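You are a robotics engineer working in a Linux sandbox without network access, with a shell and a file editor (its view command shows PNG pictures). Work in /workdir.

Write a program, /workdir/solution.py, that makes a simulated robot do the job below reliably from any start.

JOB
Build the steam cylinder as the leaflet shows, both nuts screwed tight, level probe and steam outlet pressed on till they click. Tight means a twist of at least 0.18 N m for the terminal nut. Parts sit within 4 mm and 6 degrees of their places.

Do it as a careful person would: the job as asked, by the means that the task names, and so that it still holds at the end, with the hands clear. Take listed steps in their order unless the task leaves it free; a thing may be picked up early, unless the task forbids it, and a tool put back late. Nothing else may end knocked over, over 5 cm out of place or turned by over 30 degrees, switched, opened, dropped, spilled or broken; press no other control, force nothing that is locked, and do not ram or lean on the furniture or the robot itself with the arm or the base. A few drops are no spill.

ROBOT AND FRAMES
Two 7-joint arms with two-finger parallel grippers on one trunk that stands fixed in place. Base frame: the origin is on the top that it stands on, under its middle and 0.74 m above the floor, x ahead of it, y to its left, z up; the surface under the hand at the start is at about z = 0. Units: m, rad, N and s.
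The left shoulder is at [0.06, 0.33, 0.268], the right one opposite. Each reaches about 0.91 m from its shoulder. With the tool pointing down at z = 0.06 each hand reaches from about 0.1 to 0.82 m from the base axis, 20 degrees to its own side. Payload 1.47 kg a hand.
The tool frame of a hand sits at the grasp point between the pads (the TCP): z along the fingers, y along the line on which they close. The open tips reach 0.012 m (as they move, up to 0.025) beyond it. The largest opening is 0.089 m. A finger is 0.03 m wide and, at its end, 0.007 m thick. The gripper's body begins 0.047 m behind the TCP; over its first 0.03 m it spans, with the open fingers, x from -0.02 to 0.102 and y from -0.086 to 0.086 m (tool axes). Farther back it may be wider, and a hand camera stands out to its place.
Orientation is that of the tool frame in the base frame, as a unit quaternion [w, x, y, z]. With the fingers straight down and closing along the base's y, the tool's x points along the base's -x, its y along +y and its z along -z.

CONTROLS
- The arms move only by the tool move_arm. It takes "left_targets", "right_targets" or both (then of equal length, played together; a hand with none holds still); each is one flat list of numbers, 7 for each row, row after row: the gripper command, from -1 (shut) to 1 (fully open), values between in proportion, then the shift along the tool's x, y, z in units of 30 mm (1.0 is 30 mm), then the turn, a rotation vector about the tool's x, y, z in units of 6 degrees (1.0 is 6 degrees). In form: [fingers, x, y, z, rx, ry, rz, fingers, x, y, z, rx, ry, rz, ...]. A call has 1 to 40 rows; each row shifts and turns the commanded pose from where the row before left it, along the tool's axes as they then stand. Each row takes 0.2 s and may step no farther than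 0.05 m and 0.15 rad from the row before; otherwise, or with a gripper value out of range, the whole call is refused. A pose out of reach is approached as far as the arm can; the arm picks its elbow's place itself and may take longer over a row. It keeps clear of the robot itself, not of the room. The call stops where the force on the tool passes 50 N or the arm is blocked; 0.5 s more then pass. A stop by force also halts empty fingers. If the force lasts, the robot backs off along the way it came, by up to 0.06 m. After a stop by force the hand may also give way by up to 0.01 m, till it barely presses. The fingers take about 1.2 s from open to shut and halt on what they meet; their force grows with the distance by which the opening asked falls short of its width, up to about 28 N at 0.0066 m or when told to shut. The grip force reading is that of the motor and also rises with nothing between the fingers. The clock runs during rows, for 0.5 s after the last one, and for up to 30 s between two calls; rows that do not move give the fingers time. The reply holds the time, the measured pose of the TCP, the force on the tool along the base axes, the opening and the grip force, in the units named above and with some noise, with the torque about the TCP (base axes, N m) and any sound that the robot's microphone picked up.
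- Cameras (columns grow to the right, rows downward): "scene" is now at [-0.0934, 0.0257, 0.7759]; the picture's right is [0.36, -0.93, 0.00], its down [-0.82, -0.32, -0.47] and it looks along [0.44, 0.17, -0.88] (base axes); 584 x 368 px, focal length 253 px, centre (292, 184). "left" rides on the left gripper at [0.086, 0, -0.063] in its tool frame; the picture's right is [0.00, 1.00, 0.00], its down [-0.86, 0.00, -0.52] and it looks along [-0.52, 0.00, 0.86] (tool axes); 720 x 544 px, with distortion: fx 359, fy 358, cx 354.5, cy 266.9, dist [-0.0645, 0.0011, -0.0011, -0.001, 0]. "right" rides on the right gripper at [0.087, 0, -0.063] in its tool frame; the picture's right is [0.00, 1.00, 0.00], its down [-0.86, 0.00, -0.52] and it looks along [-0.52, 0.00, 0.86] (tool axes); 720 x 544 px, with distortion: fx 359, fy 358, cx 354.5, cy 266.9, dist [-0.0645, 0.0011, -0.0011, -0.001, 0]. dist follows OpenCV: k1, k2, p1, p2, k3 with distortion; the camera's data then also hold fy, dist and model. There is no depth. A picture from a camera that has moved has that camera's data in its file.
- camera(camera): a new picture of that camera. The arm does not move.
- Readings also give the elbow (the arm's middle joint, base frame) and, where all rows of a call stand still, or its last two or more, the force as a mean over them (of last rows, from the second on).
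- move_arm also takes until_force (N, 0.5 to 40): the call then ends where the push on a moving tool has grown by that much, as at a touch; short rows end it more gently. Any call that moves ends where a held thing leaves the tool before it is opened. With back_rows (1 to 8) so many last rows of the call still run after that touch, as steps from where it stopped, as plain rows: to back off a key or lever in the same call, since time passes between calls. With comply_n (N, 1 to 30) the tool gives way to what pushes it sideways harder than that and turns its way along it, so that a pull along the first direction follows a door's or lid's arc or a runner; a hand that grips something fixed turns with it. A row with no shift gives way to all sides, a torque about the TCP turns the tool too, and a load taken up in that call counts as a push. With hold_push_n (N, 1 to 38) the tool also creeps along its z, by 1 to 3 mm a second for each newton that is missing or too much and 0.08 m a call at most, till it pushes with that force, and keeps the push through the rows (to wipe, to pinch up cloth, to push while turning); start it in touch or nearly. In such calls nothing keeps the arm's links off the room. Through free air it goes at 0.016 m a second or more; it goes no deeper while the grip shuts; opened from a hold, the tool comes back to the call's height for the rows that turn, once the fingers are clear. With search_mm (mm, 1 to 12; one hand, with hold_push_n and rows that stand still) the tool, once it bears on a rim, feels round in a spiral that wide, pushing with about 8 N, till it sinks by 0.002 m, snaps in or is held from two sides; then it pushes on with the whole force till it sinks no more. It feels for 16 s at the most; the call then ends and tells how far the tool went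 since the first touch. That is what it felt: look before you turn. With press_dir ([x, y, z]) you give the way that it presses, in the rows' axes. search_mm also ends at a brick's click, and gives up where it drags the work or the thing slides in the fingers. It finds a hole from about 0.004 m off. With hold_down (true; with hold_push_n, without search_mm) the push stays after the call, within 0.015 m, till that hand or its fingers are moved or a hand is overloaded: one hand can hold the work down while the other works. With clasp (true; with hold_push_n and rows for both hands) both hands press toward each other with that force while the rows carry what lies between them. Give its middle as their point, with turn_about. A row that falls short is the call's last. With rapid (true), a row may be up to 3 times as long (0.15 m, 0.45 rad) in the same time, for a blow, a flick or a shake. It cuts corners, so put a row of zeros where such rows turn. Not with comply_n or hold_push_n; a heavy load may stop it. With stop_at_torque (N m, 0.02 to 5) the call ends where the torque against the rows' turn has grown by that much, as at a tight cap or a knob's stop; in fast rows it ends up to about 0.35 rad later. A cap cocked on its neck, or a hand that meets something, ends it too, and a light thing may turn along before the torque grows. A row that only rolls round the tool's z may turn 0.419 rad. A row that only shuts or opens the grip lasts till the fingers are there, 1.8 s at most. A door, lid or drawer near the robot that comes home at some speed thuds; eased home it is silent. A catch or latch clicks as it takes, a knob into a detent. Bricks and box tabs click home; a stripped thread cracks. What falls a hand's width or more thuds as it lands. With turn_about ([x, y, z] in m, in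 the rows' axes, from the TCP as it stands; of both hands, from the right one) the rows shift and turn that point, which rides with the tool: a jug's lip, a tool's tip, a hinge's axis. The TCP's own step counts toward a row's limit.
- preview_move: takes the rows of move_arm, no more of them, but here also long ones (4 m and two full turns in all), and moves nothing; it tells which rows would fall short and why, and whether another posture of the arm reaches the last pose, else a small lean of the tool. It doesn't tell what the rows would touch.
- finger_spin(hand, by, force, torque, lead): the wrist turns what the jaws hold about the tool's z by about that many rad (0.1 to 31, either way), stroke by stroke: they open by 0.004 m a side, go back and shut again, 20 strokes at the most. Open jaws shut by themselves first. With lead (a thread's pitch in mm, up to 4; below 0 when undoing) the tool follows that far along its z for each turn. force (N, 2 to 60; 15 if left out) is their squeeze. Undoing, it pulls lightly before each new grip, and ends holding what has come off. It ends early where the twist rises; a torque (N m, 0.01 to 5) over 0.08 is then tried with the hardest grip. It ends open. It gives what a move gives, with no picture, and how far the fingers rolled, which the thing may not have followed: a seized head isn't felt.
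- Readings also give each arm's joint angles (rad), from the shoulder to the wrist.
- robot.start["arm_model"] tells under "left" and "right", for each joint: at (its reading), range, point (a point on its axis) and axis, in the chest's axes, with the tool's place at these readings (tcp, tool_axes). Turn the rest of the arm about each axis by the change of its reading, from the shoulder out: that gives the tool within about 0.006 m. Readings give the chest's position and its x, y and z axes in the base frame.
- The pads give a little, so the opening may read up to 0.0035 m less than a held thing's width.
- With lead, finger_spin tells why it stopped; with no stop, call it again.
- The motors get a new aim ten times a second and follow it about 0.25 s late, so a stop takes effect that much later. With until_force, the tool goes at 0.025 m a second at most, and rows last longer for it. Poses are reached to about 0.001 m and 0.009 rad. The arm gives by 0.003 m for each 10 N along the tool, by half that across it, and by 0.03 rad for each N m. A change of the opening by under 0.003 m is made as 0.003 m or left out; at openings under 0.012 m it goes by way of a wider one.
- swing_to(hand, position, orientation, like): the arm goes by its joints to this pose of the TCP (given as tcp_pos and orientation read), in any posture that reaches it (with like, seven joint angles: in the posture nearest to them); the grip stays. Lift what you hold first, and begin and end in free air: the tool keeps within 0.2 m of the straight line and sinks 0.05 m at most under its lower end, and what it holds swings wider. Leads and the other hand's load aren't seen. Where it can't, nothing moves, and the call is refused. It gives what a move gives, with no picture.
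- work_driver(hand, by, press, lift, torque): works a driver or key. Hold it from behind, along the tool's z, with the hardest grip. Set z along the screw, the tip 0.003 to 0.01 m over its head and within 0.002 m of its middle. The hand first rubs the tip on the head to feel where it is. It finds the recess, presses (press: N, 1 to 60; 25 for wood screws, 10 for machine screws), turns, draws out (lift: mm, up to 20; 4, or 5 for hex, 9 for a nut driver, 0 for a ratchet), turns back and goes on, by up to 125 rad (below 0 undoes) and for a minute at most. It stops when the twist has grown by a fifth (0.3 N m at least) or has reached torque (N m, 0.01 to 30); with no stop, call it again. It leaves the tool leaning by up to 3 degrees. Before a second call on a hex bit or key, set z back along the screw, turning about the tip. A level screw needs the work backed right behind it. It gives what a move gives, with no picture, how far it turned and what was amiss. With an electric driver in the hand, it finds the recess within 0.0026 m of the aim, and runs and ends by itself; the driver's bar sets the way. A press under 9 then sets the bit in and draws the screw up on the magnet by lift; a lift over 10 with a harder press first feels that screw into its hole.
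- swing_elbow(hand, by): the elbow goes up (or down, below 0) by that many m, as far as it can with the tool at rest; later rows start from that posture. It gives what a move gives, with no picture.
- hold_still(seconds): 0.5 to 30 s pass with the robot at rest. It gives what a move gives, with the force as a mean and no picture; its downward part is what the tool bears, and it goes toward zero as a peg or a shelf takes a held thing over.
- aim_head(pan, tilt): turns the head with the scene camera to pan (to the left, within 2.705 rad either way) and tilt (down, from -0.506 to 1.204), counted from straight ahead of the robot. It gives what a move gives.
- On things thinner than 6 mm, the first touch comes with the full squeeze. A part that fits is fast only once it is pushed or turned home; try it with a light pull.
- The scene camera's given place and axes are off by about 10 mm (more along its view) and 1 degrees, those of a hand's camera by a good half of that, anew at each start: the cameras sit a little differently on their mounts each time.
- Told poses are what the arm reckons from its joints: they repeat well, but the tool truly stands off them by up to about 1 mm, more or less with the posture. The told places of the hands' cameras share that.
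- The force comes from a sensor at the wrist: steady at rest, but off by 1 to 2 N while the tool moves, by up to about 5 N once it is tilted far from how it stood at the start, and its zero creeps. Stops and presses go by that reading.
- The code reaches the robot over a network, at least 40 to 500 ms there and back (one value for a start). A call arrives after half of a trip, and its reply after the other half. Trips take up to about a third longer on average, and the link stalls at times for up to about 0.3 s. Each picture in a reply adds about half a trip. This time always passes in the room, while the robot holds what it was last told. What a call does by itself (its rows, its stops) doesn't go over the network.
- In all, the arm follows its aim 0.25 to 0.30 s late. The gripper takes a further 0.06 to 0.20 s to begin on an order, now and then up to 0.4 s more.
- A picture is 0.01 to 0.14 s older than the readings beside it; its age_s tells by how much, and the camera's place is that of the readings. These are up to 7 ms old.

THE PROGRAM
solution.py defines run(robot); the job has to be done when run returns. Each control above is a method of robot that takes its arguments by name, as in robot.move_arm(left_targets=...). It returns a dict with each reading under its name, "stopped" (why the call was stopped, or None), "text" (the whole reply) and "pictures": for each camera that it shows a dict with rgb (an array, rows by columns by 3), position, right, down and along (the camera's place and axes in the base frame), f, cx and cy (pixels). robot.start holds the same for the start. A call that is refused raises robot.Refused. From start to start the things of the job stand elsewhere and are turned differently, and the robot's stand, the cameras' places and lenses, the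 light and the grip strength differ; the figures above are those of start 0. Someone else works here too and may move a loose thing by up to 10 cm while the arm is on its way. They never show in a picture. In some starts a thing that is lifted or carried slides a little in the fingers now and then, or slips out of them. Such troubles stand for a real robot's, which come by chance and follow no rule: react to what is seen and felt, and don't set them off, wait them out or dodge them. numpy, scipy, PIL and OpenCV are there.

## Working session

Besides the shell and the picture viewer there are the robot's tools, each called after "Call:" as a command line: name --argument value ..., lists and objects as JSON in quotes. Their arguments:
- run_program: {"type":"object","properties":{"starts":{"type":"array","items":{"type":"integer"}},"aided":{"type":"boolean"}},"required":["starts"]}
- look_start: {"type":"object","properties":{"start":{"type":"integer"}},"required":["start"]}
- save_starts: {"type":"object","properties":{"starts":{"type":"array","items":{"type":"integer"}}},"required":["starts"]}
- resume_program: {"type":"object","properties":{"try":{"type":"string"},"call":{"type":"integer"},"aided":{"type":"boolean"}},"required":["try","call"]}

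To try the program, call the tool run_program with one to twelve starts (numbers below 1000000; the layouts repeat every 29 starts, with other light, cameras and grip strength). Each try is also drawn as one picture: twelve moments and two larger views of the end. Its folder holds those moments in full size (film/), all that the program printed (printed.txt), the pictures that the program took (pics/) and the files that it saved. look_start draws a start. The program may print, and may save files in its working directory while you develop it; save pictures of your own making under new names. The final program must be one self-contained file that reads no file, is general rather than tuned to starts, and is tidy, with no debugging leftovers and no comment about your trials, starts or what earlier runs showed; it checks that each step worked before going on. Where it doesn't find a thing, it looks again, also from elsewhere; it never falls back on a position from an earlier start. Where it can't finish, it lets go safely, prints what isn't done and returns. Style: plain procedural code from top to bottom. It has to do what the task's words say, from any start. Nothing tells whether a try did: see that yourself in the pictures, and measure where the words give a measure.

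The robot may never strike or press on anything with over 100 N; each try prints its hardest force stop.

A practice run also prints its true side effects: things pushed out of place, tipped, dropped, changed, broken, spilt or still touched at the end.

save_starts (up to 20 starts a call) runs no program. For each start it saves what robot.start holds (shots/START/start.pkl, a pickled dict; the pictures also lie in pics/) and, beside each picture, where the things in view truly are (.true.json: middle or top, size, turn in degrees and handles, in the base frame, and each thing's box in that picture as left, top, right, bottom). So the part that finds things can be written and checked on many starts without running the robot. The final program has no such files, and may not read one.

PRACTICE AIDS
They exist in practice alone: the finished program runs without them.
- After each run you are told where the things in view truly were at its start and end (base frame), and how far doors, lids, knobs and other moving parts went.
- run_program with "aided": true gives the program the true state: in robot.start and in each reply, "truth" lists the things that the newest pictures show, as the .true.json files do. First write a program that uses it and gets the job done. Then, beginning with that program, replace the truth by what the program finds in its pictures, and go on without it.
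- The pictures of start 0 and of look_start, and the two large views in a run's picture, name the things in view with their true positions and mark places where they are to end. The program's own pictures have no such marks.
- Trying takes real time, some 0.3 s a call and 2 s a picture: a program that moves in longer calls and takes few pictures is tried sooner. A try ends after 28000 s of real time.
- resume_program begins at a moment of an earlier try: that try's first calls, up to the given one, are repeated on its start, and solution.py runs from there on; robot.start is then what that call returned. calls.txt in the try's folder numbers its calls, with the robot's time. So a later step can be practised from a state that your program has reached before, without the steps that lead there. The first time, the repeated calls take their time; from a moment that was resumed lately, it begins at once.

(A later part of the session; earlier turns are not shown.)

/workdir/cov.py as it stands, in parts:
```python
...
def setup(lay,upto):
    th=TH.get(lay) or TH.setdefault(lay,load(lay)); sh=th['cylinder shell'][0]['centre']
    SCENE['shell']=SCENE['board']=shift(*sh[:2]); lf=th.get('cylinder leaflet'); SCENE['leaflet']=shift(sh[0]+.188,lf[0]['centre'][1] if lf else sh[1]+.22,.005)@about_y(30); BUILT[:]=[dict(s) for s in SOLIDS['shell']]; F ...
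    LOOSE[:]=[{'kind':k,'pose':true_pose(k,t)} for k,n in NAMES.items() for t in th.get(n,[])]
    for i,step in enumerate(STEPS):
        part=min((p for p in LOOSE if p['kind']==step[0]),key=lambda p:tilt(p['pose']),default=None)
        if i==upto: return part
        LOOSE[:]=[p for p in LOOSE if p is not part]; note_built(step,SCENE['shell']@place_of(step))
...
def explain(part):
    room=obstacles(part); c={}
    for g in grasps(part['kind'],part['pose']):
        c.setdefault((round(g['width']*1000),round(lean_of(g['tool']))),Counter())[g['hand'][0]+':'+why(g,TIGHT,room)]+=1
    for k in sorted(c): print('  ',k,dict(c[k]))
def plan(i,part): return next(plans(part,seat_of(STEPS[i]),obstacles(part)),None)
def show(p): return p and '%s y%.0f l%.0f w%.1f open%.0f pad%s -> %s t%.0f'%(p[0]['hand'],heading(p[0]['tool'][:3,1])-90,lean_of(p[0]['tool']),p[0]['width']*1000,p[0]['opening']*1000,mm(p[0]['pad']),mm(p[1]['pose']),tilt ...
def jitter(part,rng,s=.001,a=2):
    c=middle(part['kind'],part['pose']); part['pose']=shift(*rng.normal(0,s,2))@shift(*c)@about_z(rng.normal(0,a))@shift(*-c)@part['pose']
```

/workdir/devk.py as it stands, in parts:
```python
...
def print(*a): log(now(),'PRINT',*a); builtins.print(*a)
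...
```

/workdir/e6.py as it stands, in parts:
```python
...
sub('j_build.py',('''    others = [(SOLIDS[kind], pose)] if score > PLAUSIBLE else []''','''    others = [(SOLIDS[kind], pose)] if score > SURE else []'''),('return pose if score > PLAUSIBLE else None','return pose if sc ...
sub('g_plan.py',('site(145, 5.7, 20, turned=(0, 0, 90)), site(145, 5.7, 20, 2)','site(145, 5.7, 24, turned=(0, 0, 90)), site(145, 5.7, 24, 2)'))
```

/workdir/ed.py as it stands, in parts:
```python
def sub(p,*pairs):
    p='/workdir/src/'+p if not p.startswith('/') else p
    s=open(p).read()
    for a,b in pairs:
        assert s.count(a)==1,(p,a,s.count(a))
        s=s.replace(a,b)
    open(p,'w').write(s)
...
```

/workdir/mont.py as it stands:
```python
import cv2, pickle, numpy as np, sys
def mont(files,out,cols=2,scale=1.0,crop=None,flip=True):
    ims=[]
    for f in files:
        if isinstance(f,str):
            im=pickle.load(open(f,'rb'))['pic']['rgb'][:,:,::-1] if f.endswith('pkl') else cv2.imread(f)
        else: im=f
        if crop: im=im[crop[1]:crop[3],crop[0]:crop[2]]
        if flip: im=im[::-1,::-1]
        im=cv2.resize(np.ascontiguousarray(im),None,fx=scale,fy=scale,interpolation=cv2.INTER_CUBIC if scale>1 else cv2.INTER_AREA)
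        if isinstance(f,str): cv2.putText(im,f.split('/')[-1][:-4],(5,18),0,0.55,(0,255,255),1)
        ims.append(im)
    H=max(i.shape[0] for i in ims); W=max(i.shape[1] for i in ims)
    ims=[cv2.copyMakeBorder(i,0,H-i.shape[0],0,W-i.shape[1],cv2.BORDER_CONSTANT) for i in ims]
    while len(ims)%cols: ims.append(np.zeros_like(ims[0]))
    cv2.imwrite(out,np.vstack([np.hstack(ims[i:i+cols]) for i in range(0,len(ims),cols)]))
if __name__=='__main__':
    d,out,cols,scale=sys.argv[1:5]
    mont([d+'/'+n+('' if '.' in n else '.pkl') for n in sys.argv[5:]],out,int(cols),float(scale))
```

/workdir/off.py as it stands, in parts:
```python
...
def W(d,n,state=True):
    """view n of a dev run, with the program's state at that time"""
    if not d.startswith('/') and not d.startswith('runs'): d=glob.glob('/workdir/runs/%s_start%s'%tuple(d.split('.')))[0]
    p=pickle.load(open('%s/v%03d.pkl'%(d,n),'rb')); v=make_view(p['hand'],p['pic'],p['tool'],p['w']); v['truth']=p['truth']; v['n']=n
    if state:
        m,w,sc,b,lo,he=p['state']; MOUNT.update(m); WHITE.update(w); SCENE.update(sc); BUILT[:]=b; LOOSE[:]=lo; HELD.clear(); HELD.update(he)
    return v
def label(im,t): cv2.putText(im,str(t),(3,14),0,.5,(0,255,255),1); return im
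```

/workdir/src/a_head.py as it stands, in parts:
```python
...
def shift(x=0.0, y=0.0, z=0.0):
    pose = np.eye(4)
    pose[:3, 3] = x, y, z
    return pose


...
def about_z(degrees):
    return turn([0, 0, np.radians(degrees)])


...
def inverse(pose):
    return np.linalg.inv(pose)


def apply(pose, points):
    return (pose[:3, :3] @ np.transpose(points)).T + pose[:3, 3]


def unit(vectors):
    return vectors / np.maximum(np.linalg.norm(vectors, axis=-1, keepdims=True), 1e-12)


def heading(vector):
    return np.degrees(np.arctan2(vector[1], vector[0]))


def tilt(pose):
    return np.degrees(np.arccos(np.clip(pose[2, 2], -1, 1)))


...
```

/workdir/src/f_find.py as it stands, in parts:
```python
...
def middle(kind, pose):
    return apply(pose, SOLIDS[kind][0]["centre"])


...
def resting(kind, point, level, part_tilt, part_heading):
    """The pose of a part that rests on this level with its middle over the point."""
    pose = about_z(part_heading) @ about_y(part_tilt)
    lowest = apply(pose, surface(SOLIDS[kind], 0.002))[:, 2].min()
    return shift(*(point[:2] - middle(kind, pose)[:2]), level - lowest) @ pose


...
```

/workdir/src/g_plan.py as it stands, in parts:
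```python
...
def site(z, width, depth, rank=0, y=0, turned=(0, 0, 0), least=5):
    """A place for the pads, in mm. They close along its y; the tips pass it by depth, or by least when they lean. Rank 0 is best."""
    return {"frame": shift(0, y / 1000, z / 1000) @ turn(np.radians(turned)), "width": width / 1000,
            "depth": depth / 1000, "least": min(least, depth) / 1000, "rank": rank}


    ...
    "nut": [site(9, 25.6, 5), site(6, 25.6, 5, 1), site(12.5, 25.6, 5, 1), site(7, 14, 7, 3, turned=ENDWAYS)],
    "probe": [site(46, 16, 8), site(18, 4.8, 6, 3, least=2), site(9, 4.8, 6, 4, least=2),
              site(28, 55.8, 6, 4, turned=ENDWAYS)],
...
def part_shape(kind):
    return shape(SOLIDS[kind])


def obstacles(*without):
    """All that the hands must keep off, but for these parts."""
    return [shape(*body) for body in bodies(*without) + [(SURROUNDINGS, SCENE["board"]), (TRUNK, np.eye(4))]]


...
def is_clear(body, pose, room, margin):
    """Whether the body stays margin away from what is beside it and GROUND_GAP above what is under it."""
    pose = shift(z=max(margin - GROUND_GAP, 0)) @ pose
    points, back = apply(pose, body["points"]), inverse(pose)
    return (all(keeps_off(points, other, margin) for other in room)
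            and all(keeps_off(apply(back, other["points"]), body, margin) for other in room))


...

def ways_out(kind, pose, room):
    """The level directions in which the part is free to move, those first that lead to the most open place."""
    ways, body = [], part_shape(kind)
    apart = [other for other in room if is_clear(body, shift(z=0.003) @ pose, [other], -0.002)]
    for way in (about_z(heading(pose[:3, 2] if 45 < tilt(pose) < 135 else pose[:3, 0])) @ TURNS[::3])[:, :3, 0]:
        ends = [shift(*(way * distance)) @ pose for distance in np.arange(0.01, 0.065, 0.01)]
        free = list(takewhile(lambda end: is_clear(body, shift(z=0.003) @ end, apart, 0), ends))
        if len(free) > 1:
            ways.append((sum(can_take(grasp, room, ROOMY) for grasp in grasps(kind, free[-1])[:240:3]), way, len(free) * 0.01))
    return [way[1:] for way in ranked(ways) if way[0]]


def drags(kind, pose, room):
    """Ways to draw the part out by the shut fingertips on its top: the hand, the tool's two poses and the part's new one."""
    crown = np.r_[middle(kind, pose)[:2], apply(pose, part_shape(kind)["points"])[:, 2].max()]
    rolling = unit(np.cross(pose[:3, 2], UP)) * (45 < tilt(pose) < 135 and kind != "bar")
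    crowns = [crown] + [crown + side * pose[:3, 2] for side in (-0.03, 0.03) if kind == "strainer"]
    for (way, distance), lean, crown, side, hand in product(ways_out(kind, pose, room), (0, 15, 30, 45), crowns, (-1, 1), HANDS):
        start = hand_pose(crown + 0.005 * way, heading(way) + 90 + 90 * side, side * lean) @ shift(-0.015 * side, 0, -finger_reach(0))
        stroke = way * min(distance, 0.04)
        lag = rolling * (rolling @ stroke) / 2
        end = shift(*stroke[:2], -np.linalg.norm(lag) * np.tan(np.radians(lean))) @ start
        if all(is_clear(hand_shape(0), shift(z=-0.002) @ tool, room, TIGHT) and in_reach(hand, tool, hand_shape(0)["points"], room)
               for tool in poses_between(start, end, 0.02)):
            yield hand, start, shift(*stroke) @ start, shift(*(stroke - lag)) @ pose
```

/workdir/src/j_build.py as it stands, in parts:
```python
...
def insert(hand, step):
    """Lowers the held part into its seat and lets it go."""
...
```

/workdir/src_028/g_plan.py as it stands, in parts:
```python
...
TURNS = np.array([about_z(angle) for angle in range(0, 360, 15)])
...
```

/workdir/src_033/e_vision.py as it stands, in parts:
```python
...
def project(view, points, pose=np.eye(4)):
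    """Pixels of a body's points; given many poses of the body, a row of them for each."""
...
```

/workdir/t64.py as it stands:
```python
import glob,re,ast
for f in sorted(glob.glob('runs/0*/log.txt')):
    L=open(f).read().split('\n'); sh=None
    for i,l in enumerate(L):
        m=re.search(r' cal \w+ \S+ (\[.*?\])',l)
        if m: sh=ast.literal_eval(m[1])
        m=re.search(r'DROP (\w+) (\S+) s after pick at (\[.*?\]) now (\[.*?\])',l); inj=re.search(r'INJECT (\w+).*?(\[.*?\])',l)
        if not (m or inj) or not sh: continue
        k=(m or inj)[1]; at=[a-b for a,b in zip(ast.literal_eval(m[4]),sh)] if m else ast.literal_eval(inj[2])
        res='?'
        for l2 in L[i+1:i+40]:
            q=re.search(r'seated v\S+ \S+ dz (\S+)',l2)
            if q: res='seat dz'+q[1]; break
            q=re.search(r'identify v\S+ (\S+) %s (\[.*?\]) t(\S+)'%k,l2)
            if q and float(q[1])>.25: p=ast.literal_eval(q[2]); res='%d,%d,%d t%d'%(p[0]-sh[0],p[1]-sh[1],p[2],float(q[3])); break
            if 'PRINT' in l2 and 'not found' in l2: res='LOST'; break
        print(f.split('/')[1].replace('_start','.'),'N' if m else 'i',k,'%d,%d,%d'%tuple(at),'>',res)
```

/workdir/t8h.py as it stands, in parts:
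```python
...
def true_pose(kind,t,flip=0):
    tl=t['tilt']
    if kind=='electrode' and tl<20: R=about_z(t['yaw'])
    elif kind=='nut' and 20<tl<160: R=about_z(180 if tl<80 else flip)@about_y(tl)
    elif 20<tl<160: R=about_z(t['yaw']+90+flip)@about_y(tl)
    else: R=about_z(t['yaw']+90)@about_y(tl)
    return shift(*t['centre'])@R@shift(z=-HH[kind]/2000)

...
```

```bash
cd /workdir && cat > mc.py <<'EOF'
# planner coverage for parts moved by up to 10 cm; usage: mc.py seed count [kinds]
from cov import *
import sys,time
KINDS={'strainer':0,'bar':3,'gasket':4,'lid':5,'washer':6,'nut':8,'probe':10,'outlet':11,'electrode':1}
def case(seed,kinds=None,lying=False):
    rng=np.random.default_rng(seed)
    while True:
        lay=int(rng.integers(29)); kind=rng.choice(kinds or ['strainer','strainer','bar','gasket','lid','washer','nut','nut','probe','probe','probe','outlet','outlet']); i=KINDS[kind]
        part=setup(lay,i); c=middle(**part); r=rng.uniform(0,.1); a=rng.uniform(0,360)
        c=c+apply(about_z(a),[r,0,0]); tl=tilt(part['pose'])
        tl={'probe':90,'outlet':101,'nut':0 if tl<90 else 180,'strainer':90 if tl>45 or rng.random()<.5 else 0,'electrode':94}.get(kind,0)
        for level in (BOARD_TOP,0):
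            pose=resting(kind,c,level,tl,rng.uniform(0,360)); pts=apply(pose,part_shape(kind)['points']); loc=apply(inverse(SCENE['board']),middle(kind,pose))
            on=(abs(loc[:2])<(.168,.418)).all()
            if on==(level>0) and is_clear(part_shape(kind),shift(z=.002)@pose,obstacles(part),0.0005):
                part['pose']=pose; return lay,i,part
if __name__=='__main__':
    for seed in range(int(sys.argv[1]),int(sys.argv[1])+int(sys.argv[2])):
        lay,i,part=case(seed,sys.argv[3:]); t=time.time(); p=plan(i,part)
        m=middle(**part); print(seed,'lay',lay,part['kind'],(m*1000).round(),'rel',((m-SCENE['shell'][:3,3])[:2]*1000).round(),'t%.0f h%.0f'%(tilt(part['pose']),heading(part['pose'][:3,2] if tilt(part['pose'])>45 else part['pose'][:3,0])),show(p) or 'NONE','%.0fs'%(time.time()-t),flush=True)
EOF
(python3 mc.py 0 200 > /tmp/mc0.txt 2>&1 &); timeout 560 python3 mc.py 200 200 > /tmp/mc1.txt 2>&1; wc -l /tmp/mc?.txt; grep -h NONE /tmp/mc?.txt
```

```text
  156 /tmp/mc0.txt
  200 /tmp/mc1.txt
  356 total
84 lay 18 probe [ 171. -168.    8.] rel [-184. -348.] t90 h82 NONE 9s
89 lay 24 nut [ 215. -224.   21.] rel [-140. -404.] t0 h-166 NONE 28s
105 lay 8 probe [369.  78.  20.] rel [  14. -102.] t90 h-178 NONE 8s
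346 lay 11 washer [342. -17.  14.] rel [-13. -97.] t0 h-154 NONE 9s
```

```bash
cd /workdir && cat > t67.py <<'EOF'
from mc import *
SITES['probe'].insert(1,site(52,16,8,1))
rng=np.random.default_rng(1)
for k in range(8):
    part=setup(3,10); t=TH[3]['level probe'][0]; part['pose']=true_pose('probe',t,180); jitter(part,rng,.0015,3)
    t0=time.time(); p=plan(10,part); print(mm(part['pose']),'h%.0f'%heading(part['pose'][:3,2]),show(p),'%.1fs'%(time.time()-t0))
for s in (84,89,105,346):
    lay,i,part=case(s); print(s,show(plan(i,part))); explain(part)
EOF
python3 t67.py 2>&1 | cut -c1-200; grep -h NONE /tmp/mc0.txt
```

```text
[ 181.4 -151.     8. ] h110 left y-250 l0 w16.0 open21 pad[ 8.   0.  21.7] -> [ 413.1 -211.9   20. ] t90 3.4s
[ 179.2 -150.8    8. ] h110 right y-70 l0 w16.0 open30 pad[-8.   0.  24.3] -> [ 413.1 -211.9   20. ] t90 2.7s
[ 180.1 -151.3    8. ] h110 right y-70 l0 w16.0 open30 pad[-8.   0.  24.3] -> [ 413.1 -211.9   20. ] t90 2.8s
[ 181.8 -152.     8. ] h111 left y-249 l0 w16.0 open21 pad[ 8.   0.  21.7] -> [ 413.1 -211.9   20. ] t90 3.3s
[ 177.9 -153.1    8. ] h108 left y-252 l0 w16.0 open21 pad[ 0.   0.  21.7] -> [ 413.1 -211.9   20. ] t90 3.4s
[ 180.4 -152.6    8. ] h108 left y-252 l0 w16.0 open21 pad[ 8.   0.  21.7] -> [ 413.1 -211.9   20. ] t90 3.4s
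[ 179.  -152.9    8. ] h109 right y-71 l0 w16.0 open30 pad[-8.   0.  24.3] -> [ 413.1 -211.9   20. ] t90 2.9s
[ 181.9 -149.7    8. ] h112 left y-248 l0 w16.0 open21 pad[ 8.   0.  21.7] -> [ 413.1 -211.9   20. ] t90 3.6s
84 None
   (5, -68) {'l:self': 2, 'l:surr': 2, 'r:surr': 2, 'r:self': 2}
   (5, -45) {'l:self': 1, 'l:surr': 2, 'r:surr': 2, 'r:self': 1, 'l:board': 1, 'r:board': 1}
   (5, -30) {'l:board': 2, 'l:self': 1, 'r:self': 1, 'r:board': 2, 'l:surr': 1, 'r:surr': 1}
   (5, -15) {'l:self': 2, 'l:other': 2, 'r:post': 2, 'r:self': 2, 'l:board': 3, 'l:trunk': 1, 'r:trunk': 1, 'r:board': 3}
   (5, 0) {'l:board': 28, 'r:board': 28, 'l:other': 22, 'r:post': 22, 'l:self': 12, 'r:self': 12, 'l:trunk': 10, 'r:trunk': 10}
   (5, 15) {'l:other': 2, 'l:self': 2, 'r:self': 2, 'r:post': 2, 'l:trunk': 1, 'l:board': 3, 'r:board': 3, 'r:trunk': 1}
   (5, 25) {'l:self': 2, 'l:board': 4, 'r:board': 4, 'r:self': 2, 'l:surr': 2, 'r:surr': 2}
   (5, 33) {'l:surr': 2, 'l:board': 2, 'r:board': 2, 'r:surr': 2}
   (16, -68) {'l:board': 4, 'r:board': 4}
   (16, -45) {'l:board': 4, 'r:board': 4}
   (16, -30) {'l:board': 4, 'r:board': 4}
   (16, -15) {'l:board': 4, 'r:board': 4}
   (16, 0) {'l:board': 72, 'r:board': 72}
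   (16, 15) {'l:board': 4, 'r:board': 4}
   (16, 25) {'l:board': 4, 'r:board': 4}
   (16, 33) {'l:board': 4, 'r:board': 4}
   (56, -68) {'l:board': 1, 'r:board': 1}
   (56, -45) {'l:surr': 1, 'r:surr': 1}
   (56, -30) {'l:surr': 1, 'r:surr': 1}
   (56, -15) {'l:other': 1, 'r:post': 1}
   (56, 0) {'l:board': 4, 'r:board': 4, 'l:other': 2, 'r:post': 2}
   (56, 15) {'l:board': 1, 'r:board': 1}
   (56, 25) {'l:board': 1, 'r:board': 1}
   (56, 33) {'l:board': 1, 'r:board': 1}
89 None
   (26, -68) {'l:board': 124, 'r:board': 124, 'l:part': 31, 'l:other': 2, 'l:surr': 10, 'r:surr': 10, 'r:part': 31, 'r:post': 2, 'l:trunk': 1, 'r:trunk': 1}
   (26, -45) {'l:board': 144, 'r:board': 144, 'l:part': 41, 'r:surr': 7, 'r:part': 41, 'l:surr': 7}
   (26, -30) {'l:board': 168, 'r:board': 168, 'l:part': 71, 'r:surr': 25, 'l:surr': 25, 'r:part': 71}
   (26, -15) {'l:board': 120, 'r:board': 120, 'l:part': 65, 'r:surr': 31, 'l:surr': 31, 'r:part': 65}
   (26, 0) {'l:part': 354, 'r:surr': 150, 'r:part': 354, 'l:surr': 150, 'l:board': 72, 'r:board': 72}
   (26, 15) {'l:board': 120, 'r:board': 120, 'l:part': 65, 'r:surr': 31, 'l:surr': 31, 'r:part': 65}
   (26, 25) {'l:board': 144, 'r:board': 144, 'l:part': 53, 'r:part': 53, 'l:surr': 19, 'r:surr': 19}
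   (26, 33) {'l:board': 168, 'r:board': 168, 'l:part': 55, 'r:part': 55, 'r:surr': 17, 'l:surr': 17}
105 None
   (5, -68) {'l:self': 2, 'l:board': 1, 'r:self': 2, 'r:board': 1, 'l:OK': 1, 'r:post': 1}
   (5, -45) {'l:self': 1, 'l:surr': 1, 'r:self': 1, 'r:surr': 1, 'l:shell': 1, 'l:OK': 1, 'r:shell': 1, 'r:OK': 1}
   (5, -30) {'l:shell': 3, 'l:self': 1, 'r:shell': 3, 'r:self': 1}
   (5, -15) {'l:self': 2, 'l:shell': 6, 'r:self': 2, 'r:shell': 6}
   (5, 0) {'l:shell': 60, 'r:shell': 60, 'l:self': 12, 'r:self': 12}
   (5, 15) {'l:shell': 6, 'l:self': 2, 'r:shell': 6, 'r:self': 2}
   (5, 25) {'l:self': 2, 'l:shell': 6, 'r:self': 2, 'r:shell': 6}
   (5, 33) {'l:shell': 4, 'r:shell': 4}
   (16, -68) {'l:shell': 4, 'r:shell': 4}
   (16, -45) {'l:shell': 4, 'r:shell': 4}
   (16, -30) {'l:shell': 4, 'r:shell': 4}
   (16, -15) {'l:shell': 4, 'r:shell': 4}
   (16, 0) {'l:shell': 72, 'r:shell': 72}
   (16, 15) {'l:shell': 4, 'r:shell': 4}
   (16, 25) {'l:shell': 4, 'r:shell': 4}
   (16, 33) {'l:shell': 4, 'r:shell': 4}
   (56, -68) {'l:shell': 1, 'r:shell': 1}
   (56, -45) {'l:shell': 1, 'r:shell': 1}
   (56, -30) {'l:shell': 1, 'r:shell': 1}
   (56, -15) {'l:shell': 1, 'r:shell': 1}
   (56, 0) {'l:shell': 6, 'r:shell': 6}
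   (56, 15) {'l:shell': 1, 'r:shell': 1}
   (56, 25) {'l:board': 1, 'r:board': 1}
   (56, 33) {'l:board': 1, 'r:board': 1}
346 None
   (24, -30) {'r:shell': 24, 'l:shell': 24}
   (24, -15) {'r:shell': 24, 'l:shell': 24}
   (24, 0) {'r:shell': 288, 'l:shell': 288}
   (24, 15) {'r:shell': 24, 'l:shell': 24}
   (24, 25) {'r:shell': 24, 'l:shell': 24}
   (24, 33) {'r:shell': 22, 'l:shell': 22, 'l:surr': 2, 'r:surr': 2}
84 lay 18 probe [ 171. -168.    8.] rel [-184. -348.] t90 h82 NONE 9s
89 lay 24 nut [ 215. -224.   21.] rel [-140. -404.] t0 h-166 NONE 28s
105 lay 8 probe [369.  78.  20.] rel [  14. -102.] t90 h-178 NONE 8s
```

```bash
cd /workdir && python3 - <<'EOF'
from ed import *
sub('g_plan.py',('"probe": [site(46, 16, 8), site(18,','"probe": [site(46, 16, 8), site(52, 16, 8, 2), site(18,'),
 ('''    ways, body = [], part_shape(kind)
''','''    ways, body = [], part_shape(kind)
'''),
 ('''for way in (about_z(heading(pose[:3, 2] if 45 < tilt(pose) < 135 else pose[:3, 0])) @ TURNS[::3])[:, :3, 0]:''',
  '''for way in (about_z(heading(pose[:3, 2])) @ TURNS[6::12] if rolls(pose) else TURNS[::3])[:, :3, 0]:'''),
 ('''def ways_out(kind, pose, room):
    """The level directions in which the part is free to move, those first that lead to the most open place."""''','''def rolls(pose):
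    return 45 < tilt(pose) < 135


def ways_out(kind, pose, room):
    """The directions in which the part is free to slide or roll, those first that lead to the most open place."""'''),
 ('''    rolling = unit(np.cross(pose[:3, 2], UP)) * (45 < tilt(pose) < 135 and kind != "bar")
''',''),
 ('''        lag = rolling * (rolling @ stroke) / 2
''','''        lag = stroke / 2 * rolls(pose)
'''))
EOF
python3 t64.py | awk '{print}' | cut -c1-90
```

```text
023.112 N bar 90,-302,127 > 89,-360,17 t0
023.88 N nut -69,-338,288 > -66,-338,19 t0
023.88 N nut 105,-349,285 > 72,-368,17 t0
023.88 N nut 83,-359,248 > 68,-367,19 t180
023.88 N nut 81,-358,256 > 72,-368,17 t0
023.91 N nut 89,-359,74 > 95,-346,18 t180
023.91 N nut 52,200,131 > 50,172,19 t0
023.98 N nut -176,-353,57 > -177,-351,12 t60
023.98 N nut 105,-342,252 > 96,-356,19 t180
023.99 N nut -198,-340,159 > -264,-295,6 t180
026.133 N gasket 44,58,287 > 0,32,151 t0
026.133 N outlet -120,-223,290 > -47,-172,27 t101
027.129 i strainer 481,-98,83 > 126,-278,66 t0
027.129 i electrode 429,-48,337 > 73,-161,92 t1
027.129 i electrode 428,-40,357 > 77,-228,92 t3
027.129 i bar 224,179,254 > -130,0,28 t0
027.129 i gasket 346,197,262 > LOST
027.129 i lid 439,368,243 > 84,189,25 t0
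027.129 i washer 348,170,264 > -36,-160,24 t0
027.129 i nut 321,153,269 > -149,-264,19 t0
027.129 i probe 447,-182,268 > 128,-325,20 t90
027.129 i outlet 208,-30,260 > -123,-332,26 t101
027.130 i strainer 401,-44,304 > 46,-124,65 t0
027.130 i electrode 398,-31,357 > 75,-163,92 t3
027.130 i bar 445,-275,203 > 91,-356,18 t0
027.130 i gasket 308,182,262 > -86,185,24 t0
027.130 i lid 377,134,262 > LOST
027.130 i washer 319,-139,74 > -34,-160,23 t0
027.130 i washer 336,-157,110 > -17,-238,15 t0
027.130 i nut 318,91,269 > -72,-301,19 t0
027.130 i probe 452,-275,268 > 230,-232,8 t90
027.130 i outlet 321,-154,276 > -26,-251,28 t101
027.131 i strainer 348,-231,132 > -7,-362,66 t0
027.131 i electrode 425,-15,358 > 75,-226,92 t1
027.131 i bar 314,-14,268 > -90,-189,30 t12
027.131 i gasket 270,320,185 > -49,166,23 t0
027.131 i lid 441,320,114 > 84,191,24 t0
027.131 i washer 321,-89,228 > -34,-161,24 t0
027.131 i washer 348,-97,221 > -7,-234,15 t0
027.131 i nut 209,37,128 > -79,-199,18 t0
027.131 i nut 403,349,150 > 44,221,19 t180
027.131 i probe 439,-224,268 > 92,-364,20 t90
027.131 i outlet 219,-145,286 > -98,-281,28 t101
027.134 i strainer 471,62,76 > 119,-117,66 t0
027.134 i electrode 408,76,357 > 74,-226,92 t1
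027.134 i bar 386,53,265 > seat dz-0.3
027.134 i gasket 270,369,83 > -74,196,24 t0
027.134 i lid 439,369,220 > 88,189,25 t0
027.134 i washer 317,-41,148 > -34,-160,24 t0
027.134 i nut 328,-213,224 > 10,-403,19 t180
027.134 i nut 259,-68,265 > -236,-199,7 t180
027.134 i probe 203,-85,133 > -103,-252,20 t90
027.134 i outlet 284,-103,121 > -71,-273,27 t101
027.136 i strainer 464,-10,304 > 150,-316,27 t90
027.136 i electrode 428,66,212 > 71,-164,92 t2
027.136 i bar 420,-35,265 > LOST
027.136 N bar 65,-269,68 > seat dz-0.4
027.136 i gasket 270,418,133 > -79,204,24 t0
027.136 i lid 368,257,262 > LOST
027.136 i washer 320,68,84 > -35,-160,23 t0
027.136 i washer 319,8,53 > -35,-219,23 t0
027.136 i nut 201,46,92 > -29,-113,19 t0
027.136 i nut 325,115,266 > 17,-83,18 t180
027.136 i outlet 208,-33,146 > -119,-266,27 t101
027.137 i strainer 479,154,101 > 124,-25,65 t0
027.137 i electrode 398,70,357 > 74,-163,92 t3
027.137 i bar 337,-2,269 > 8,-191,17 t0
027.137 i gasket 351,190,262 > seat dz4.0
027.137 i lid 406,293,262 > ?
027.137 i nut 318,-164,218 > -79,-221,19 t0
027.137 i probe 209,-152,258 > -156,-406,20 t90
027.137 i outlet 240,-127,81 > -129,-282,27 t101
028.159 N bar 91,-360,178 > 91,-359,18 t0
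028.159 N gasket 50,51,198 > -4,-10,148 t12
028.159 N nut -71,-302,288 > -131,-103,19 t0
028.159 N probe 98,-347,283 > 77,-372,20 t90
028.159 N outlet -80,-354,71 > -87,-391,27 t101
028.160 N nut -146,-92,173 > -146,-89,19 t0
028.166 N nut -78,-221,241 > -36,-343,19 t0
029.175 N probe 84,-359,291 > 75,-372,20 t90
029.178 N probe 20,-335,291 > 19,-280,19 t90
029.196 N gasket -18,164,256 > -46,172,23 t0
029.201 N strainer 157,-124,155 > 155,-125,65 t0
029.201 N bar 91,-356,212 > 85,-357,17 t0
031.210 N strainer 90,-360,375 > 186,-395,23 t105
031.214 N strainer 165,-230,371 > 251,-220,15 t90
031.214 N probe 18,-371,300 > 27,-380,20 t90
031.219 N outlet 92,-318,172 > 175,-306,22 t128
031.228 N nut -77,-279,291 > -116,-166,19 t0
031.230 N bar -129,-57,98 > -130,0,27 t0
031.230 N gasket 73,0,286 > LOST
032.2 N bar 91,-361,65 > 89,-360,17 t0
032.30 N bar -130,-53,114 > -129,0,27 t0
032.30 N bar -129,-57,286 > -128,1,28 t0
032.33 N bar 89,-302,72 > 89,-361,18 t0
032.33 i bar 25,-104,264 > -2,-142,18 t0
032.33 i bar 0,0,232 > 2,4,138 t11
032.33 i bar 3,-30,264 > 41,-7,85 t66
032.36 N strainer 277,-109,53 > 224,-78,15 t90
032.39 N bar -129,-57,77 > -129,-1,27 t0
032.39 N bar 89,-301,119 > 89,-358,18 t0
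032.39 i bar 1,-5,264 > 23,3,130 t21
032.44 N bar 90,-300,289 > 91,-361,17 t0
032.44 N gasket -27,148,246 > -74,173,23 t6
032.44 i gasket 23,-55,261 > LOST
032.45 i strainer 27,-85,304 > -48,-127,28 t90
032.45 i strainer 0,0,122 > seat dz0.3
032.54 i bar 0,0,247 > seat dz1.0
032.6 i strainer 0,0,272 > seat dz-0.1
032.9 N strainer 75,-377,152 > 75,-379,66 t0
032.9 N bar 91,-302,86 > 89,-361,17 t0
032.9 i bar 15,-64,265 > 232,-76,5 t0
032.9 N bar 95,-70,291 > 143,-75,17 t0
032.9 i bar 88,-47,264 > 149,-78,18 t0
032.9 i bar 0,0,216 > seat dz3.1
```

```bash
cd /workdir && cat off.py; cat t59.py; grep -n -A30 'DROP gasket' runs/031_start230/log.txt | cut -c1-200 | head -40; grep -n -A16 'INJECT gasket' runs/032_start44/log.txt | cut -c1-200 | head -40
```

```text
# offline harness
import pickle,glob,time,sys,os
for f in sorted(glob.glob('/workdir/src/*.py')): exec(compile(open(f).read(),f,'exec'))
np.set_printoptions(suppress=True,precision=2,linewidth=170)
def V(d,n):
    p=pickle.load(open('%s/%s.pkl'%(d,n),'rb')); v=make_view(p.get('hand','right'),p['pic'],p['tool'],p['w']); v['truth']=p['truth']; v['name']=n; return v
def T(d,name): return [t for t in pickle.load(open(d+'/all.pkl','rb')) if name in t['name']]
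def mm(p): return (p[:3,3]*1000).round(1)
def overlay(v,bodies,others=[],scale=3,pad=15,crop=True,size=None):
    P=[project(v,outline(v,s,pose,others)[0],pose) for s,pose in bodies]; P=np.vstack(P)
    im=v['lens']['rgb'][:,:,::-1]; x0=y0=0
    if crop and len(P):
        x0,y0=np.maximum(P.min(0)-pad,0).astype(int); x1,y1=(P.max(0)+pad).astype(int); im=im[y0:y1,x0:x1]
    if size: scale=size/max(im.shape[:2])
    im=cv2.resize(im,None,fx=scale,fy=scale,interpolation=cv2.INTER_CUBIC)
    im=(255*(im/255.)**.75).astype(np.uint8)
    for u in P-[x0,y0]: cv2.circle(im,tuple(int(round(((k+.5)*scale-.5)*16)) for k in u),16,(255,0,255),-1,cv2.LINE_AA,4)
    return im
from mont import mont
DS=sorted(glob.glob('/workdir/runs/017_*'))
def fitdims(build,par,free,data,reaches=(3,2,2),sig=1.5):
    """data: list of [views,pose,spreads,others,(mount)]; per-item pose is refitted together with the dimensions"""
    par=dict(par); par0=dict(par)
    def pts(p,sp,eye):
        out=[edges_of(s,sp,eye) for s in build(p) if s['edges']]; return np.vstack([o[0] for o in out]),np.vstack([o[1] for o in out])
    for reach in reaches:
        A=np.eye(len(free))/sig**2*4; b=np.array([(par0[k]-par[k]) for k in free])/sig**2*4; scs=[]
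        for it in data:
            views,pose,spreads,others,mount=it; MOUNT.update(mount); solids=build(par)
            sc,pose=refine(views,solids,pose,spreads,others); it[1]=pose; scs.append(sc)
            sp6=np.r_[np.array(spreads[:3])/1000,np.radians(spreads[3:])]; fr=shift(*apply(pose,solids[0]['centre']))
            J=[];g=[];w=[]
            for v in views:
                cam=camera_pose(v); eye=apply(inverse(pose),cam[:3,3]); sp=4*np.linalg.norm(eye-solids[0]['centre'])/359
                P,D=pts(par,sp,eye); ok=in_sight(v,apply(pose,P),[(solids,pose)]+others); tc=inverse(cam)@pose
                u=project(v,apply(tc,P)); al=unit(project(v,apply(tc,P+1e-4*D))-u); n=np.c_[-al[:,1],al[:,0]]
                cols=[]
                for k in free:
                    for e in (1e-4,-1e-4):
                        Q=pts({**par,k:par[k]+e},sp,eye)[0]
                        if Q.shape==P.shape: break
                    cols.append(((project(v,apply(tc,Q))-u)*n).sum(1)/e)
                for way in np.eye(6): cols.append(((project(v,apply(inverse(cam)@fr@nudge(.01*way*sp6)@inverse(fr)@pose,P))-u)*n).sum(1)/.01)
                gap,tr=nearest_edges(v,u[ok],n[ok],reach); J.append(np.array(cols).T[ok]); g.append(gap); w.append(tr/(1+(gap/(.5*reach))**2))
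            J=np.vstack(J);g=np.concatenate(g);w=np.concatenate(w); H=(J.T*w)@J; r=(J.T*w)@g; k=len(free)
            Hi=np.linalg.inv(H[k:,k:]+np.eye(6)); A+=H[:k,:k]-H[:k,k:]@Hi@H[k:,:k]; b+=r[:k]-H[:k,k:]@Hi@r[k:]
        d=np.linalg.solve(A,b)
        for k,x in zip(free,d): par[k]+=x
    print('score %.2f'%np.mean(scs),{k:(round(float(par[k]),2),round(float(s),2)) for k,s in zip(free,np.sqrt(np.diag(np.linalg.inv(A))))})
    return par
def CAL(d): 
    c=pickle.load(open('cal.pkl','rb')); return {h:c[d,h] for h in HANDS}
HH={'strainer':108,'electrode':160,'bar':10,'gasket':5,'lid':24,'washer':5,'nut':14,'probe':56,'outlet':46}
def compare(kind,pose,truth):
    c=apply(pose,[0,0,HH[kind]/2000]); ts=[t for t in truth if kind in t['name']]
    if not ts: return '%s: no truth'%kind,0
    t=min(ts,key=lambda t:np.linalg.norm(c-t['centre'])); e=(c-t['centre'])*1000
    if t['tilt']>20 and t['tilt']<160: dy=wrapped(heading(pose[:3,2])-t['yaw']-90,180)
    elif kind in('lid','bar','electrode'): dy=wrapped(heading(pose[:3,0])-t['yaw']-(0 if kind=='electrode' else 90),360 if kind=='lid' else 180)
    else: dy=0
    bad=np.linalg.norm(e)>2.5 or abs(tilt(pose)-t['tilt'])>5 or abs(dy)>4
    return '%s e%s tilt %.0f/%d dyaw %.1f'%(kind,e.round(1).tolist(),tilt(pose),t['tilt'],dy),bad
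ALLK=['lid','gasket','bar','strainer','electrode','electrode','outlet','probe','washer','washer','nut','nut']
def STATE(d):
    m,w,sc,lo=pickle.load(open('/workdir/st%s.pkl'%d[-2:],'rb')); MOUNT.update(m); WHITE.update(w); SCENE.update(sc); BUILT[:]=SOLIDS['shell']; LOOSE[:]=lo
def W(d,n,state=True):
    """view n of a dev run, with the program's state at that time"""
    if not d.startswith('/') and not d.startswith('runs'): d=glob.glob('/workdir/runs/%s_start%s'%tuple(d.split('.')))[0]
    p=pickle.load(open('%s/v%03d.pkl'%(d,n),'rb')); v=make_view(p['hand'],p['pic'],p['tool'],p['w']); v['truth']=p['truth']; v['n']=n
    if state:
        m,w,sc,b,lo,he=p['state']; MOUNT.update(m); WHITE.update(w); SCENE.update(sc); BUILT[:]=b; LOOSE[:]=lo; HELD.clear(); HELD.update(he)
    return v
def label(im,t): cv2.putText(im,str(t),(3,14),0,.5,(0,255,255),1); return im
from off import *
for ns in ([59,60,61,62],[57,58,59,60,61,62],[63,64,65,66],[57,58,63,64,65,66]):
    vs=[W('031.230',n) for n in ns]; LOOSE.clear()
    t0=time.time(); c=coloured_room(vs,'gasket'); t1=time.time()
    print(ns,len(c),c.mean(0) if len(c) else '',round(t1-t0,1))
    for s,p in askew(vs,'gasket'): print('  %.2f'%s,middle('gasket',p)*1000,round(tilt(p)),round(heading(p[:3,2])),round(time.time()-t1,1))
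63: 561.2   58 #240   DROP gasket 6.7 s after pick at [319.1, 420.2, 48.3] now [426.8, 178.4, 286.8] swing_to True
64- 561.2   58 #240 PRINT Setback: the left hand was stopped: stopped (left hand): the held thing left the tool; the commanded pose is now the measured one
65- 561.2   58 #240 STEP 4 gasket
66- 572.6   58 #247   review v57,58 [355.1, 179.4, -0.0] 0.1 p[-0.1, 0.4] c[-0.1, 52.5] s[0.1, 52.6] c[-0.2, -49.2] s[-0.4, -48.8] [[0.355, 0.18, 0.081]]
67- 572.6   58 #247   seated v57,58 0.11 None
68- 637.2   71 #277 stock 7 of 8 l[440, 370] t0 o[125, 45] t101 p[159, -151] t90 w[319, -41] t0 w[319, 19] t0 n[226, -83] t0 n[338, -177] t0
69- 637.2   71 #277 PRINT Setback: the gasket was not found
70- 637.2   71 #277 STEP 4 gasket
71- 650.3   72 #282   review v71,72 [355.3, 179.3, 0.0] 0.2 p[-0.2, -0.5] c[-0.2, 47.5] s[-0.3, 46.5] c[0.2, -52.7] s[2.4, -50.0] [[0.355, 0.18, 0.081]]
72- 650.3   72 #282   seated v71,72 0.12 None
73- 713.4   81 #311 stock 7 of 8 l[440, 370] t0 o[125, 45] t101 p[161, -152] t75 w[319, -41] t0 w[319, 19] t0 n[226, -83] t0 n[338, -177] t0
74- 713.4   81 #311 PRINT Setback: the gasket was not found
75- 713.4   81 #311 STEP 4 gasket
76- 726.1   82 #316   review v85,86 [354.9, 179.4, -0.0] 0.3 p[-0.2, -0.6] c[-0.0, 47.3] s[-0.2, 46.5] c[0.3, -52.8] s[2.1, -50.3] [[0.355, 0.18, 0.081]]
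77- 726.1   82 #316   seated v85,86 0.11 None
78- 787.9   91 #345 stock 7 of 8 l[440, 370] t0 o[125, 44] t101 p[161, -152] t76 w[319, -41] t0 w[319, 19] t0 n[226, -82] t0 n[338, -177] t0
79- 787.9   91 #345 PRINT Setback: the gasket was not found
80- 787.9   91 #345 STEP 4 gasket
81- 801.4   91 #350   review v99,100 [355.0, 179.2, -0.0] 0.4 p[-0.2, -0.6] c[-0.1, 47.4] s[-0.1, 46.5] c[0.2, -52.9] s[2.2, -50.3] [[0.355, 0.18, 0.081]]
82- 801.4   91 #350   seated v99,100 0.16 None
83- 819.3   97 #359   lead 0 v101,102,103,104 0.30 probe [161.4, -135.9, 7.8] t75.6 h-93 ERR [-1.6, -2.9, -0.2] true t90 y173
84- 836.1   98 #364   identify v105,106 0.46 probe [162.2, -133.5, 8.4] t90.0 h-98 ERR [-0.8, -0.5, 0.4] true t90 y173
85- 876.3  102 #385 stock 7 of 8 l[440, 370] t0 o[125, 44] t101 p[160, -150] t90 w[319, -41] t0 w[319, 19] t0 n[226, -83] t0 n[338, -177] t0
86- 876.3  102 #385 PRINT Setback: the gasket was not found
87- 876.3  102 #385 STEP 4 gasket
88- 888.8  103 #390   review v115,116 [355.0, 179.3, 0.0] 0.4 p[-0.1, -0.6] c[-0.0, 47.3] s[-0.1, 46.4] c[0.1, -52.8] s[2.1, -50.3] [[0.355, 0.18, 0.081]]
89- 888.8  103 #390   seated v115,116 0.12 None
90- 951.6  112 #419 stock 7 of 8 l[440, 370] t0 o[125, 45] t101 p[160, -151] t90 w[319, -41] t0 w[320, 19] t0 n[226, -83] t0 n[338, -177] t0
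91- 951.6  112 #419 PRINT Setback: the gasket was not found
92- 951.6  112 #419 STEP 4 gasket
93- 964.2  113 #424   review v129,130 [355.1, 179.3, 0.2] 0.3 p[-0.3, -0.6] c[-0.1, 47.4] s[0.0, 46.5] c[0.1, -52.9] s[2.0, -50.2] [[0.355, 0.18, 0.081]]
80: 643.4   57 #273   INJECT gasket [23.1, -55.7, 261.9]
81- 646.1   57 #275 PRINT injected
82- 646.1   57 #275 STEP 4 gasket
83- 660.9   58 #283   review v70,71 [355.2, 129.4, 0.5] 0.4 p[0.5, -0.3] c[0.5, 49.2] s[0.6, 48.7] c[0.1, -50.0] s[-0.2, -49.9] [[0.355, 0.13, 0.081]]
84- 660.9   58 #283   seated v70,71 0.12 None
85- 683.2   66 #293   identify v 0.00 None
86- 683.2   66 #293   lead 1 v72,73,74,75 0.63 gasket [361.9, 67.8, 115.9] t79.0 h-84 ERR [0.9, -0.2, -0.1] true t79 y12
87- 683.2   66 #293   identify v 0.00 None
88- 731.4   72 #312   lead 0 v76,77,78,79,80,81,82,83 0.10 gasket [348.1, 129.1, 151.3] t0.0 h-0 ERR [-12.9, 61.1, 35.3] true t79 y12
89- 744.8   76 #319   identify v84,85 0.12 gasket [360.0, 131.6, 152.4] t0.1 h-0 ERR [-1.0, 63.6, 36.4] true t79 y12
90- 744.8   84 #319   lead 1 v76,77,78,79,80,81,82,83 0.53 gasket [361.9, 68.0, 116.0] t78.8 h-84 ERR [0.9, 0.0, -0.0] true t79 y12
91- 744.8   84 #319   identify v 0.00 None
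92- 744.8   84 #319   lead 2 v76,77,78,79,80,81,82,83 0.52 gasket [361.9, 68.1, 115.9] t101.2 h96 ERR [0.9, 0.1, -0.1] true t79 y12
93- 744.8   84 #319   identify v 0.00 None
94- 797.7   94 #341   identify v 0.00 None
95- 797.7   94 #341   lead 1 v86,87,88,89,90,91,92,93 0.56 gasket [361.5, 67.3, 115.8] t78.7 h-84 ERR [0.5, -0.7, -0.2] true t79 y12
96- 797.7   94 #341   identify v 0.00 None
```

```bash
cd /workdir && cat > t68.py <<'EOF'
from off import *
ims=[]
for d,ns in (('031.230',(57,58,63,65)),('032.44',(70,71,80,82))):
    for n in ns:
        v=W(d,n); u=project(v,apply(SCENE['shell'],[0,0,.11])).astype(int); im=v['lens']['rgb'][:,:,::-1]
        x0=int(np.clip(u[0]-230,0,720-460)); y0=int(np.clip(u[1]-230,0,544-460)); ims.append(label(cv2.resize(im[y0:y0+460,x0:x0+460],(380,380)),'%s %d'%(d,n)))
    print(d,[t for t in v['truth'] if 'gasket' in t['name']])
cv2.imwrite('o.png',np.vstack([np.hstack(ims[:4]),np.hstack(ims[4:])]))
EOF
python3 t68.py | cut -c1-400
```

```text
Traceback (most recent call last):
  File "/workdir/t68.py", line 6, in <module>
    x0=int(np.clip(u[0]-230,0,720-460)); y0=int(np.clip(u[1]-230,0,544-460)); ims.append(label(cv2.resize(im[y0:y0+460,x0:x0+460],(380,380)),'%s %d'%(d,n)))
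TypeError: only length-1 arrays can be converted to Python scalars
```

View /workdir/o.png

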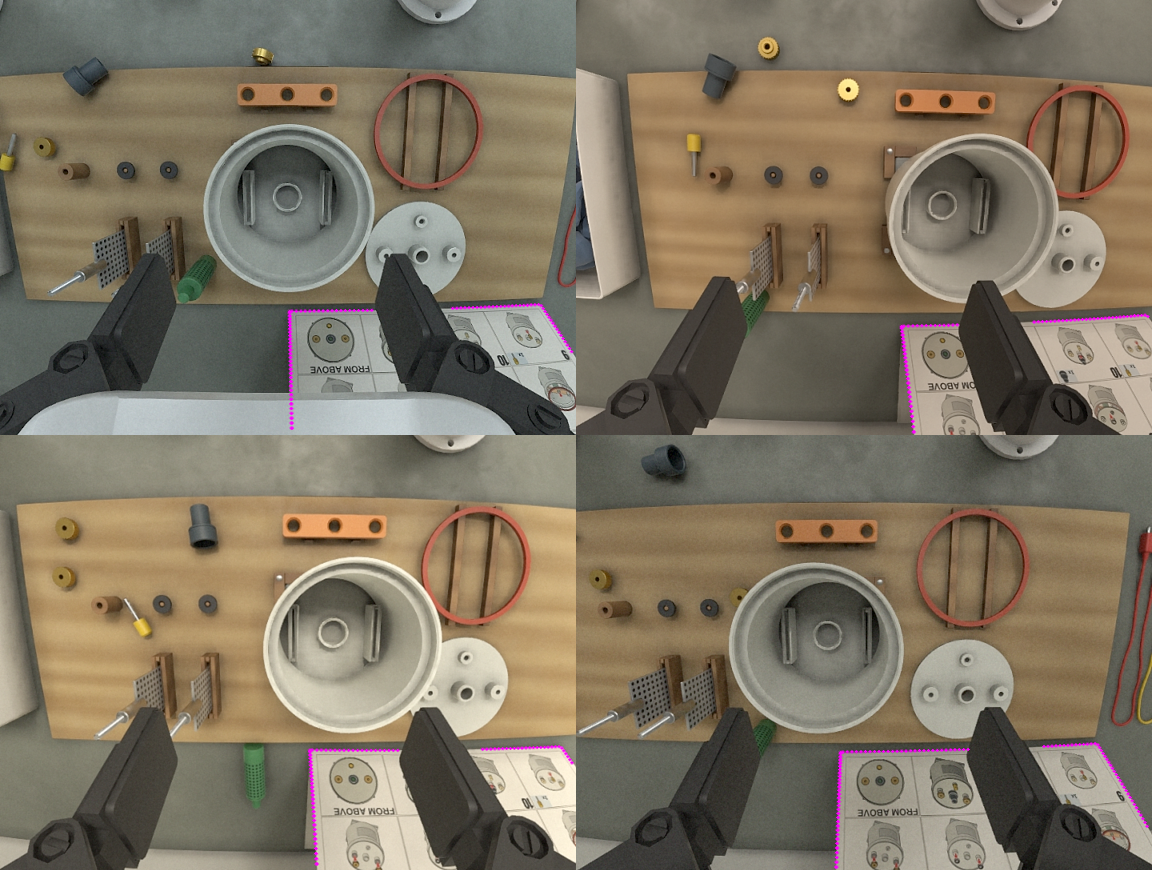

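```bash
cd /workdir && sed -i 's/u=project(v,apply(SCENE\[.shell.\],\[0,0,.11\])).astype(int)/u=project(v,apply(SCENE["shell"],[0,0,.11])).ravel().astype(int)/' t68.py && python3 t68.py | cut -c1-400
```

```text
031.230 [{'name': 'rim gasket', 'centre': [0.381, 0.111, 0.116], 'size': [0.151, 0.151, 0.005], 'yaw': -105.0, 'tilt': 65, 'foot_top_z': [0.03, 0.202]}]
032.44 [{'name': 'rim gasket', 'centre': [0.361, 0.068, 0.116], 'size': [0.151, 0.151, 0.005], 'yaw': 12.0, 'tilt': 79, 'foot_top_z': [0.014, 0.217]}]
```

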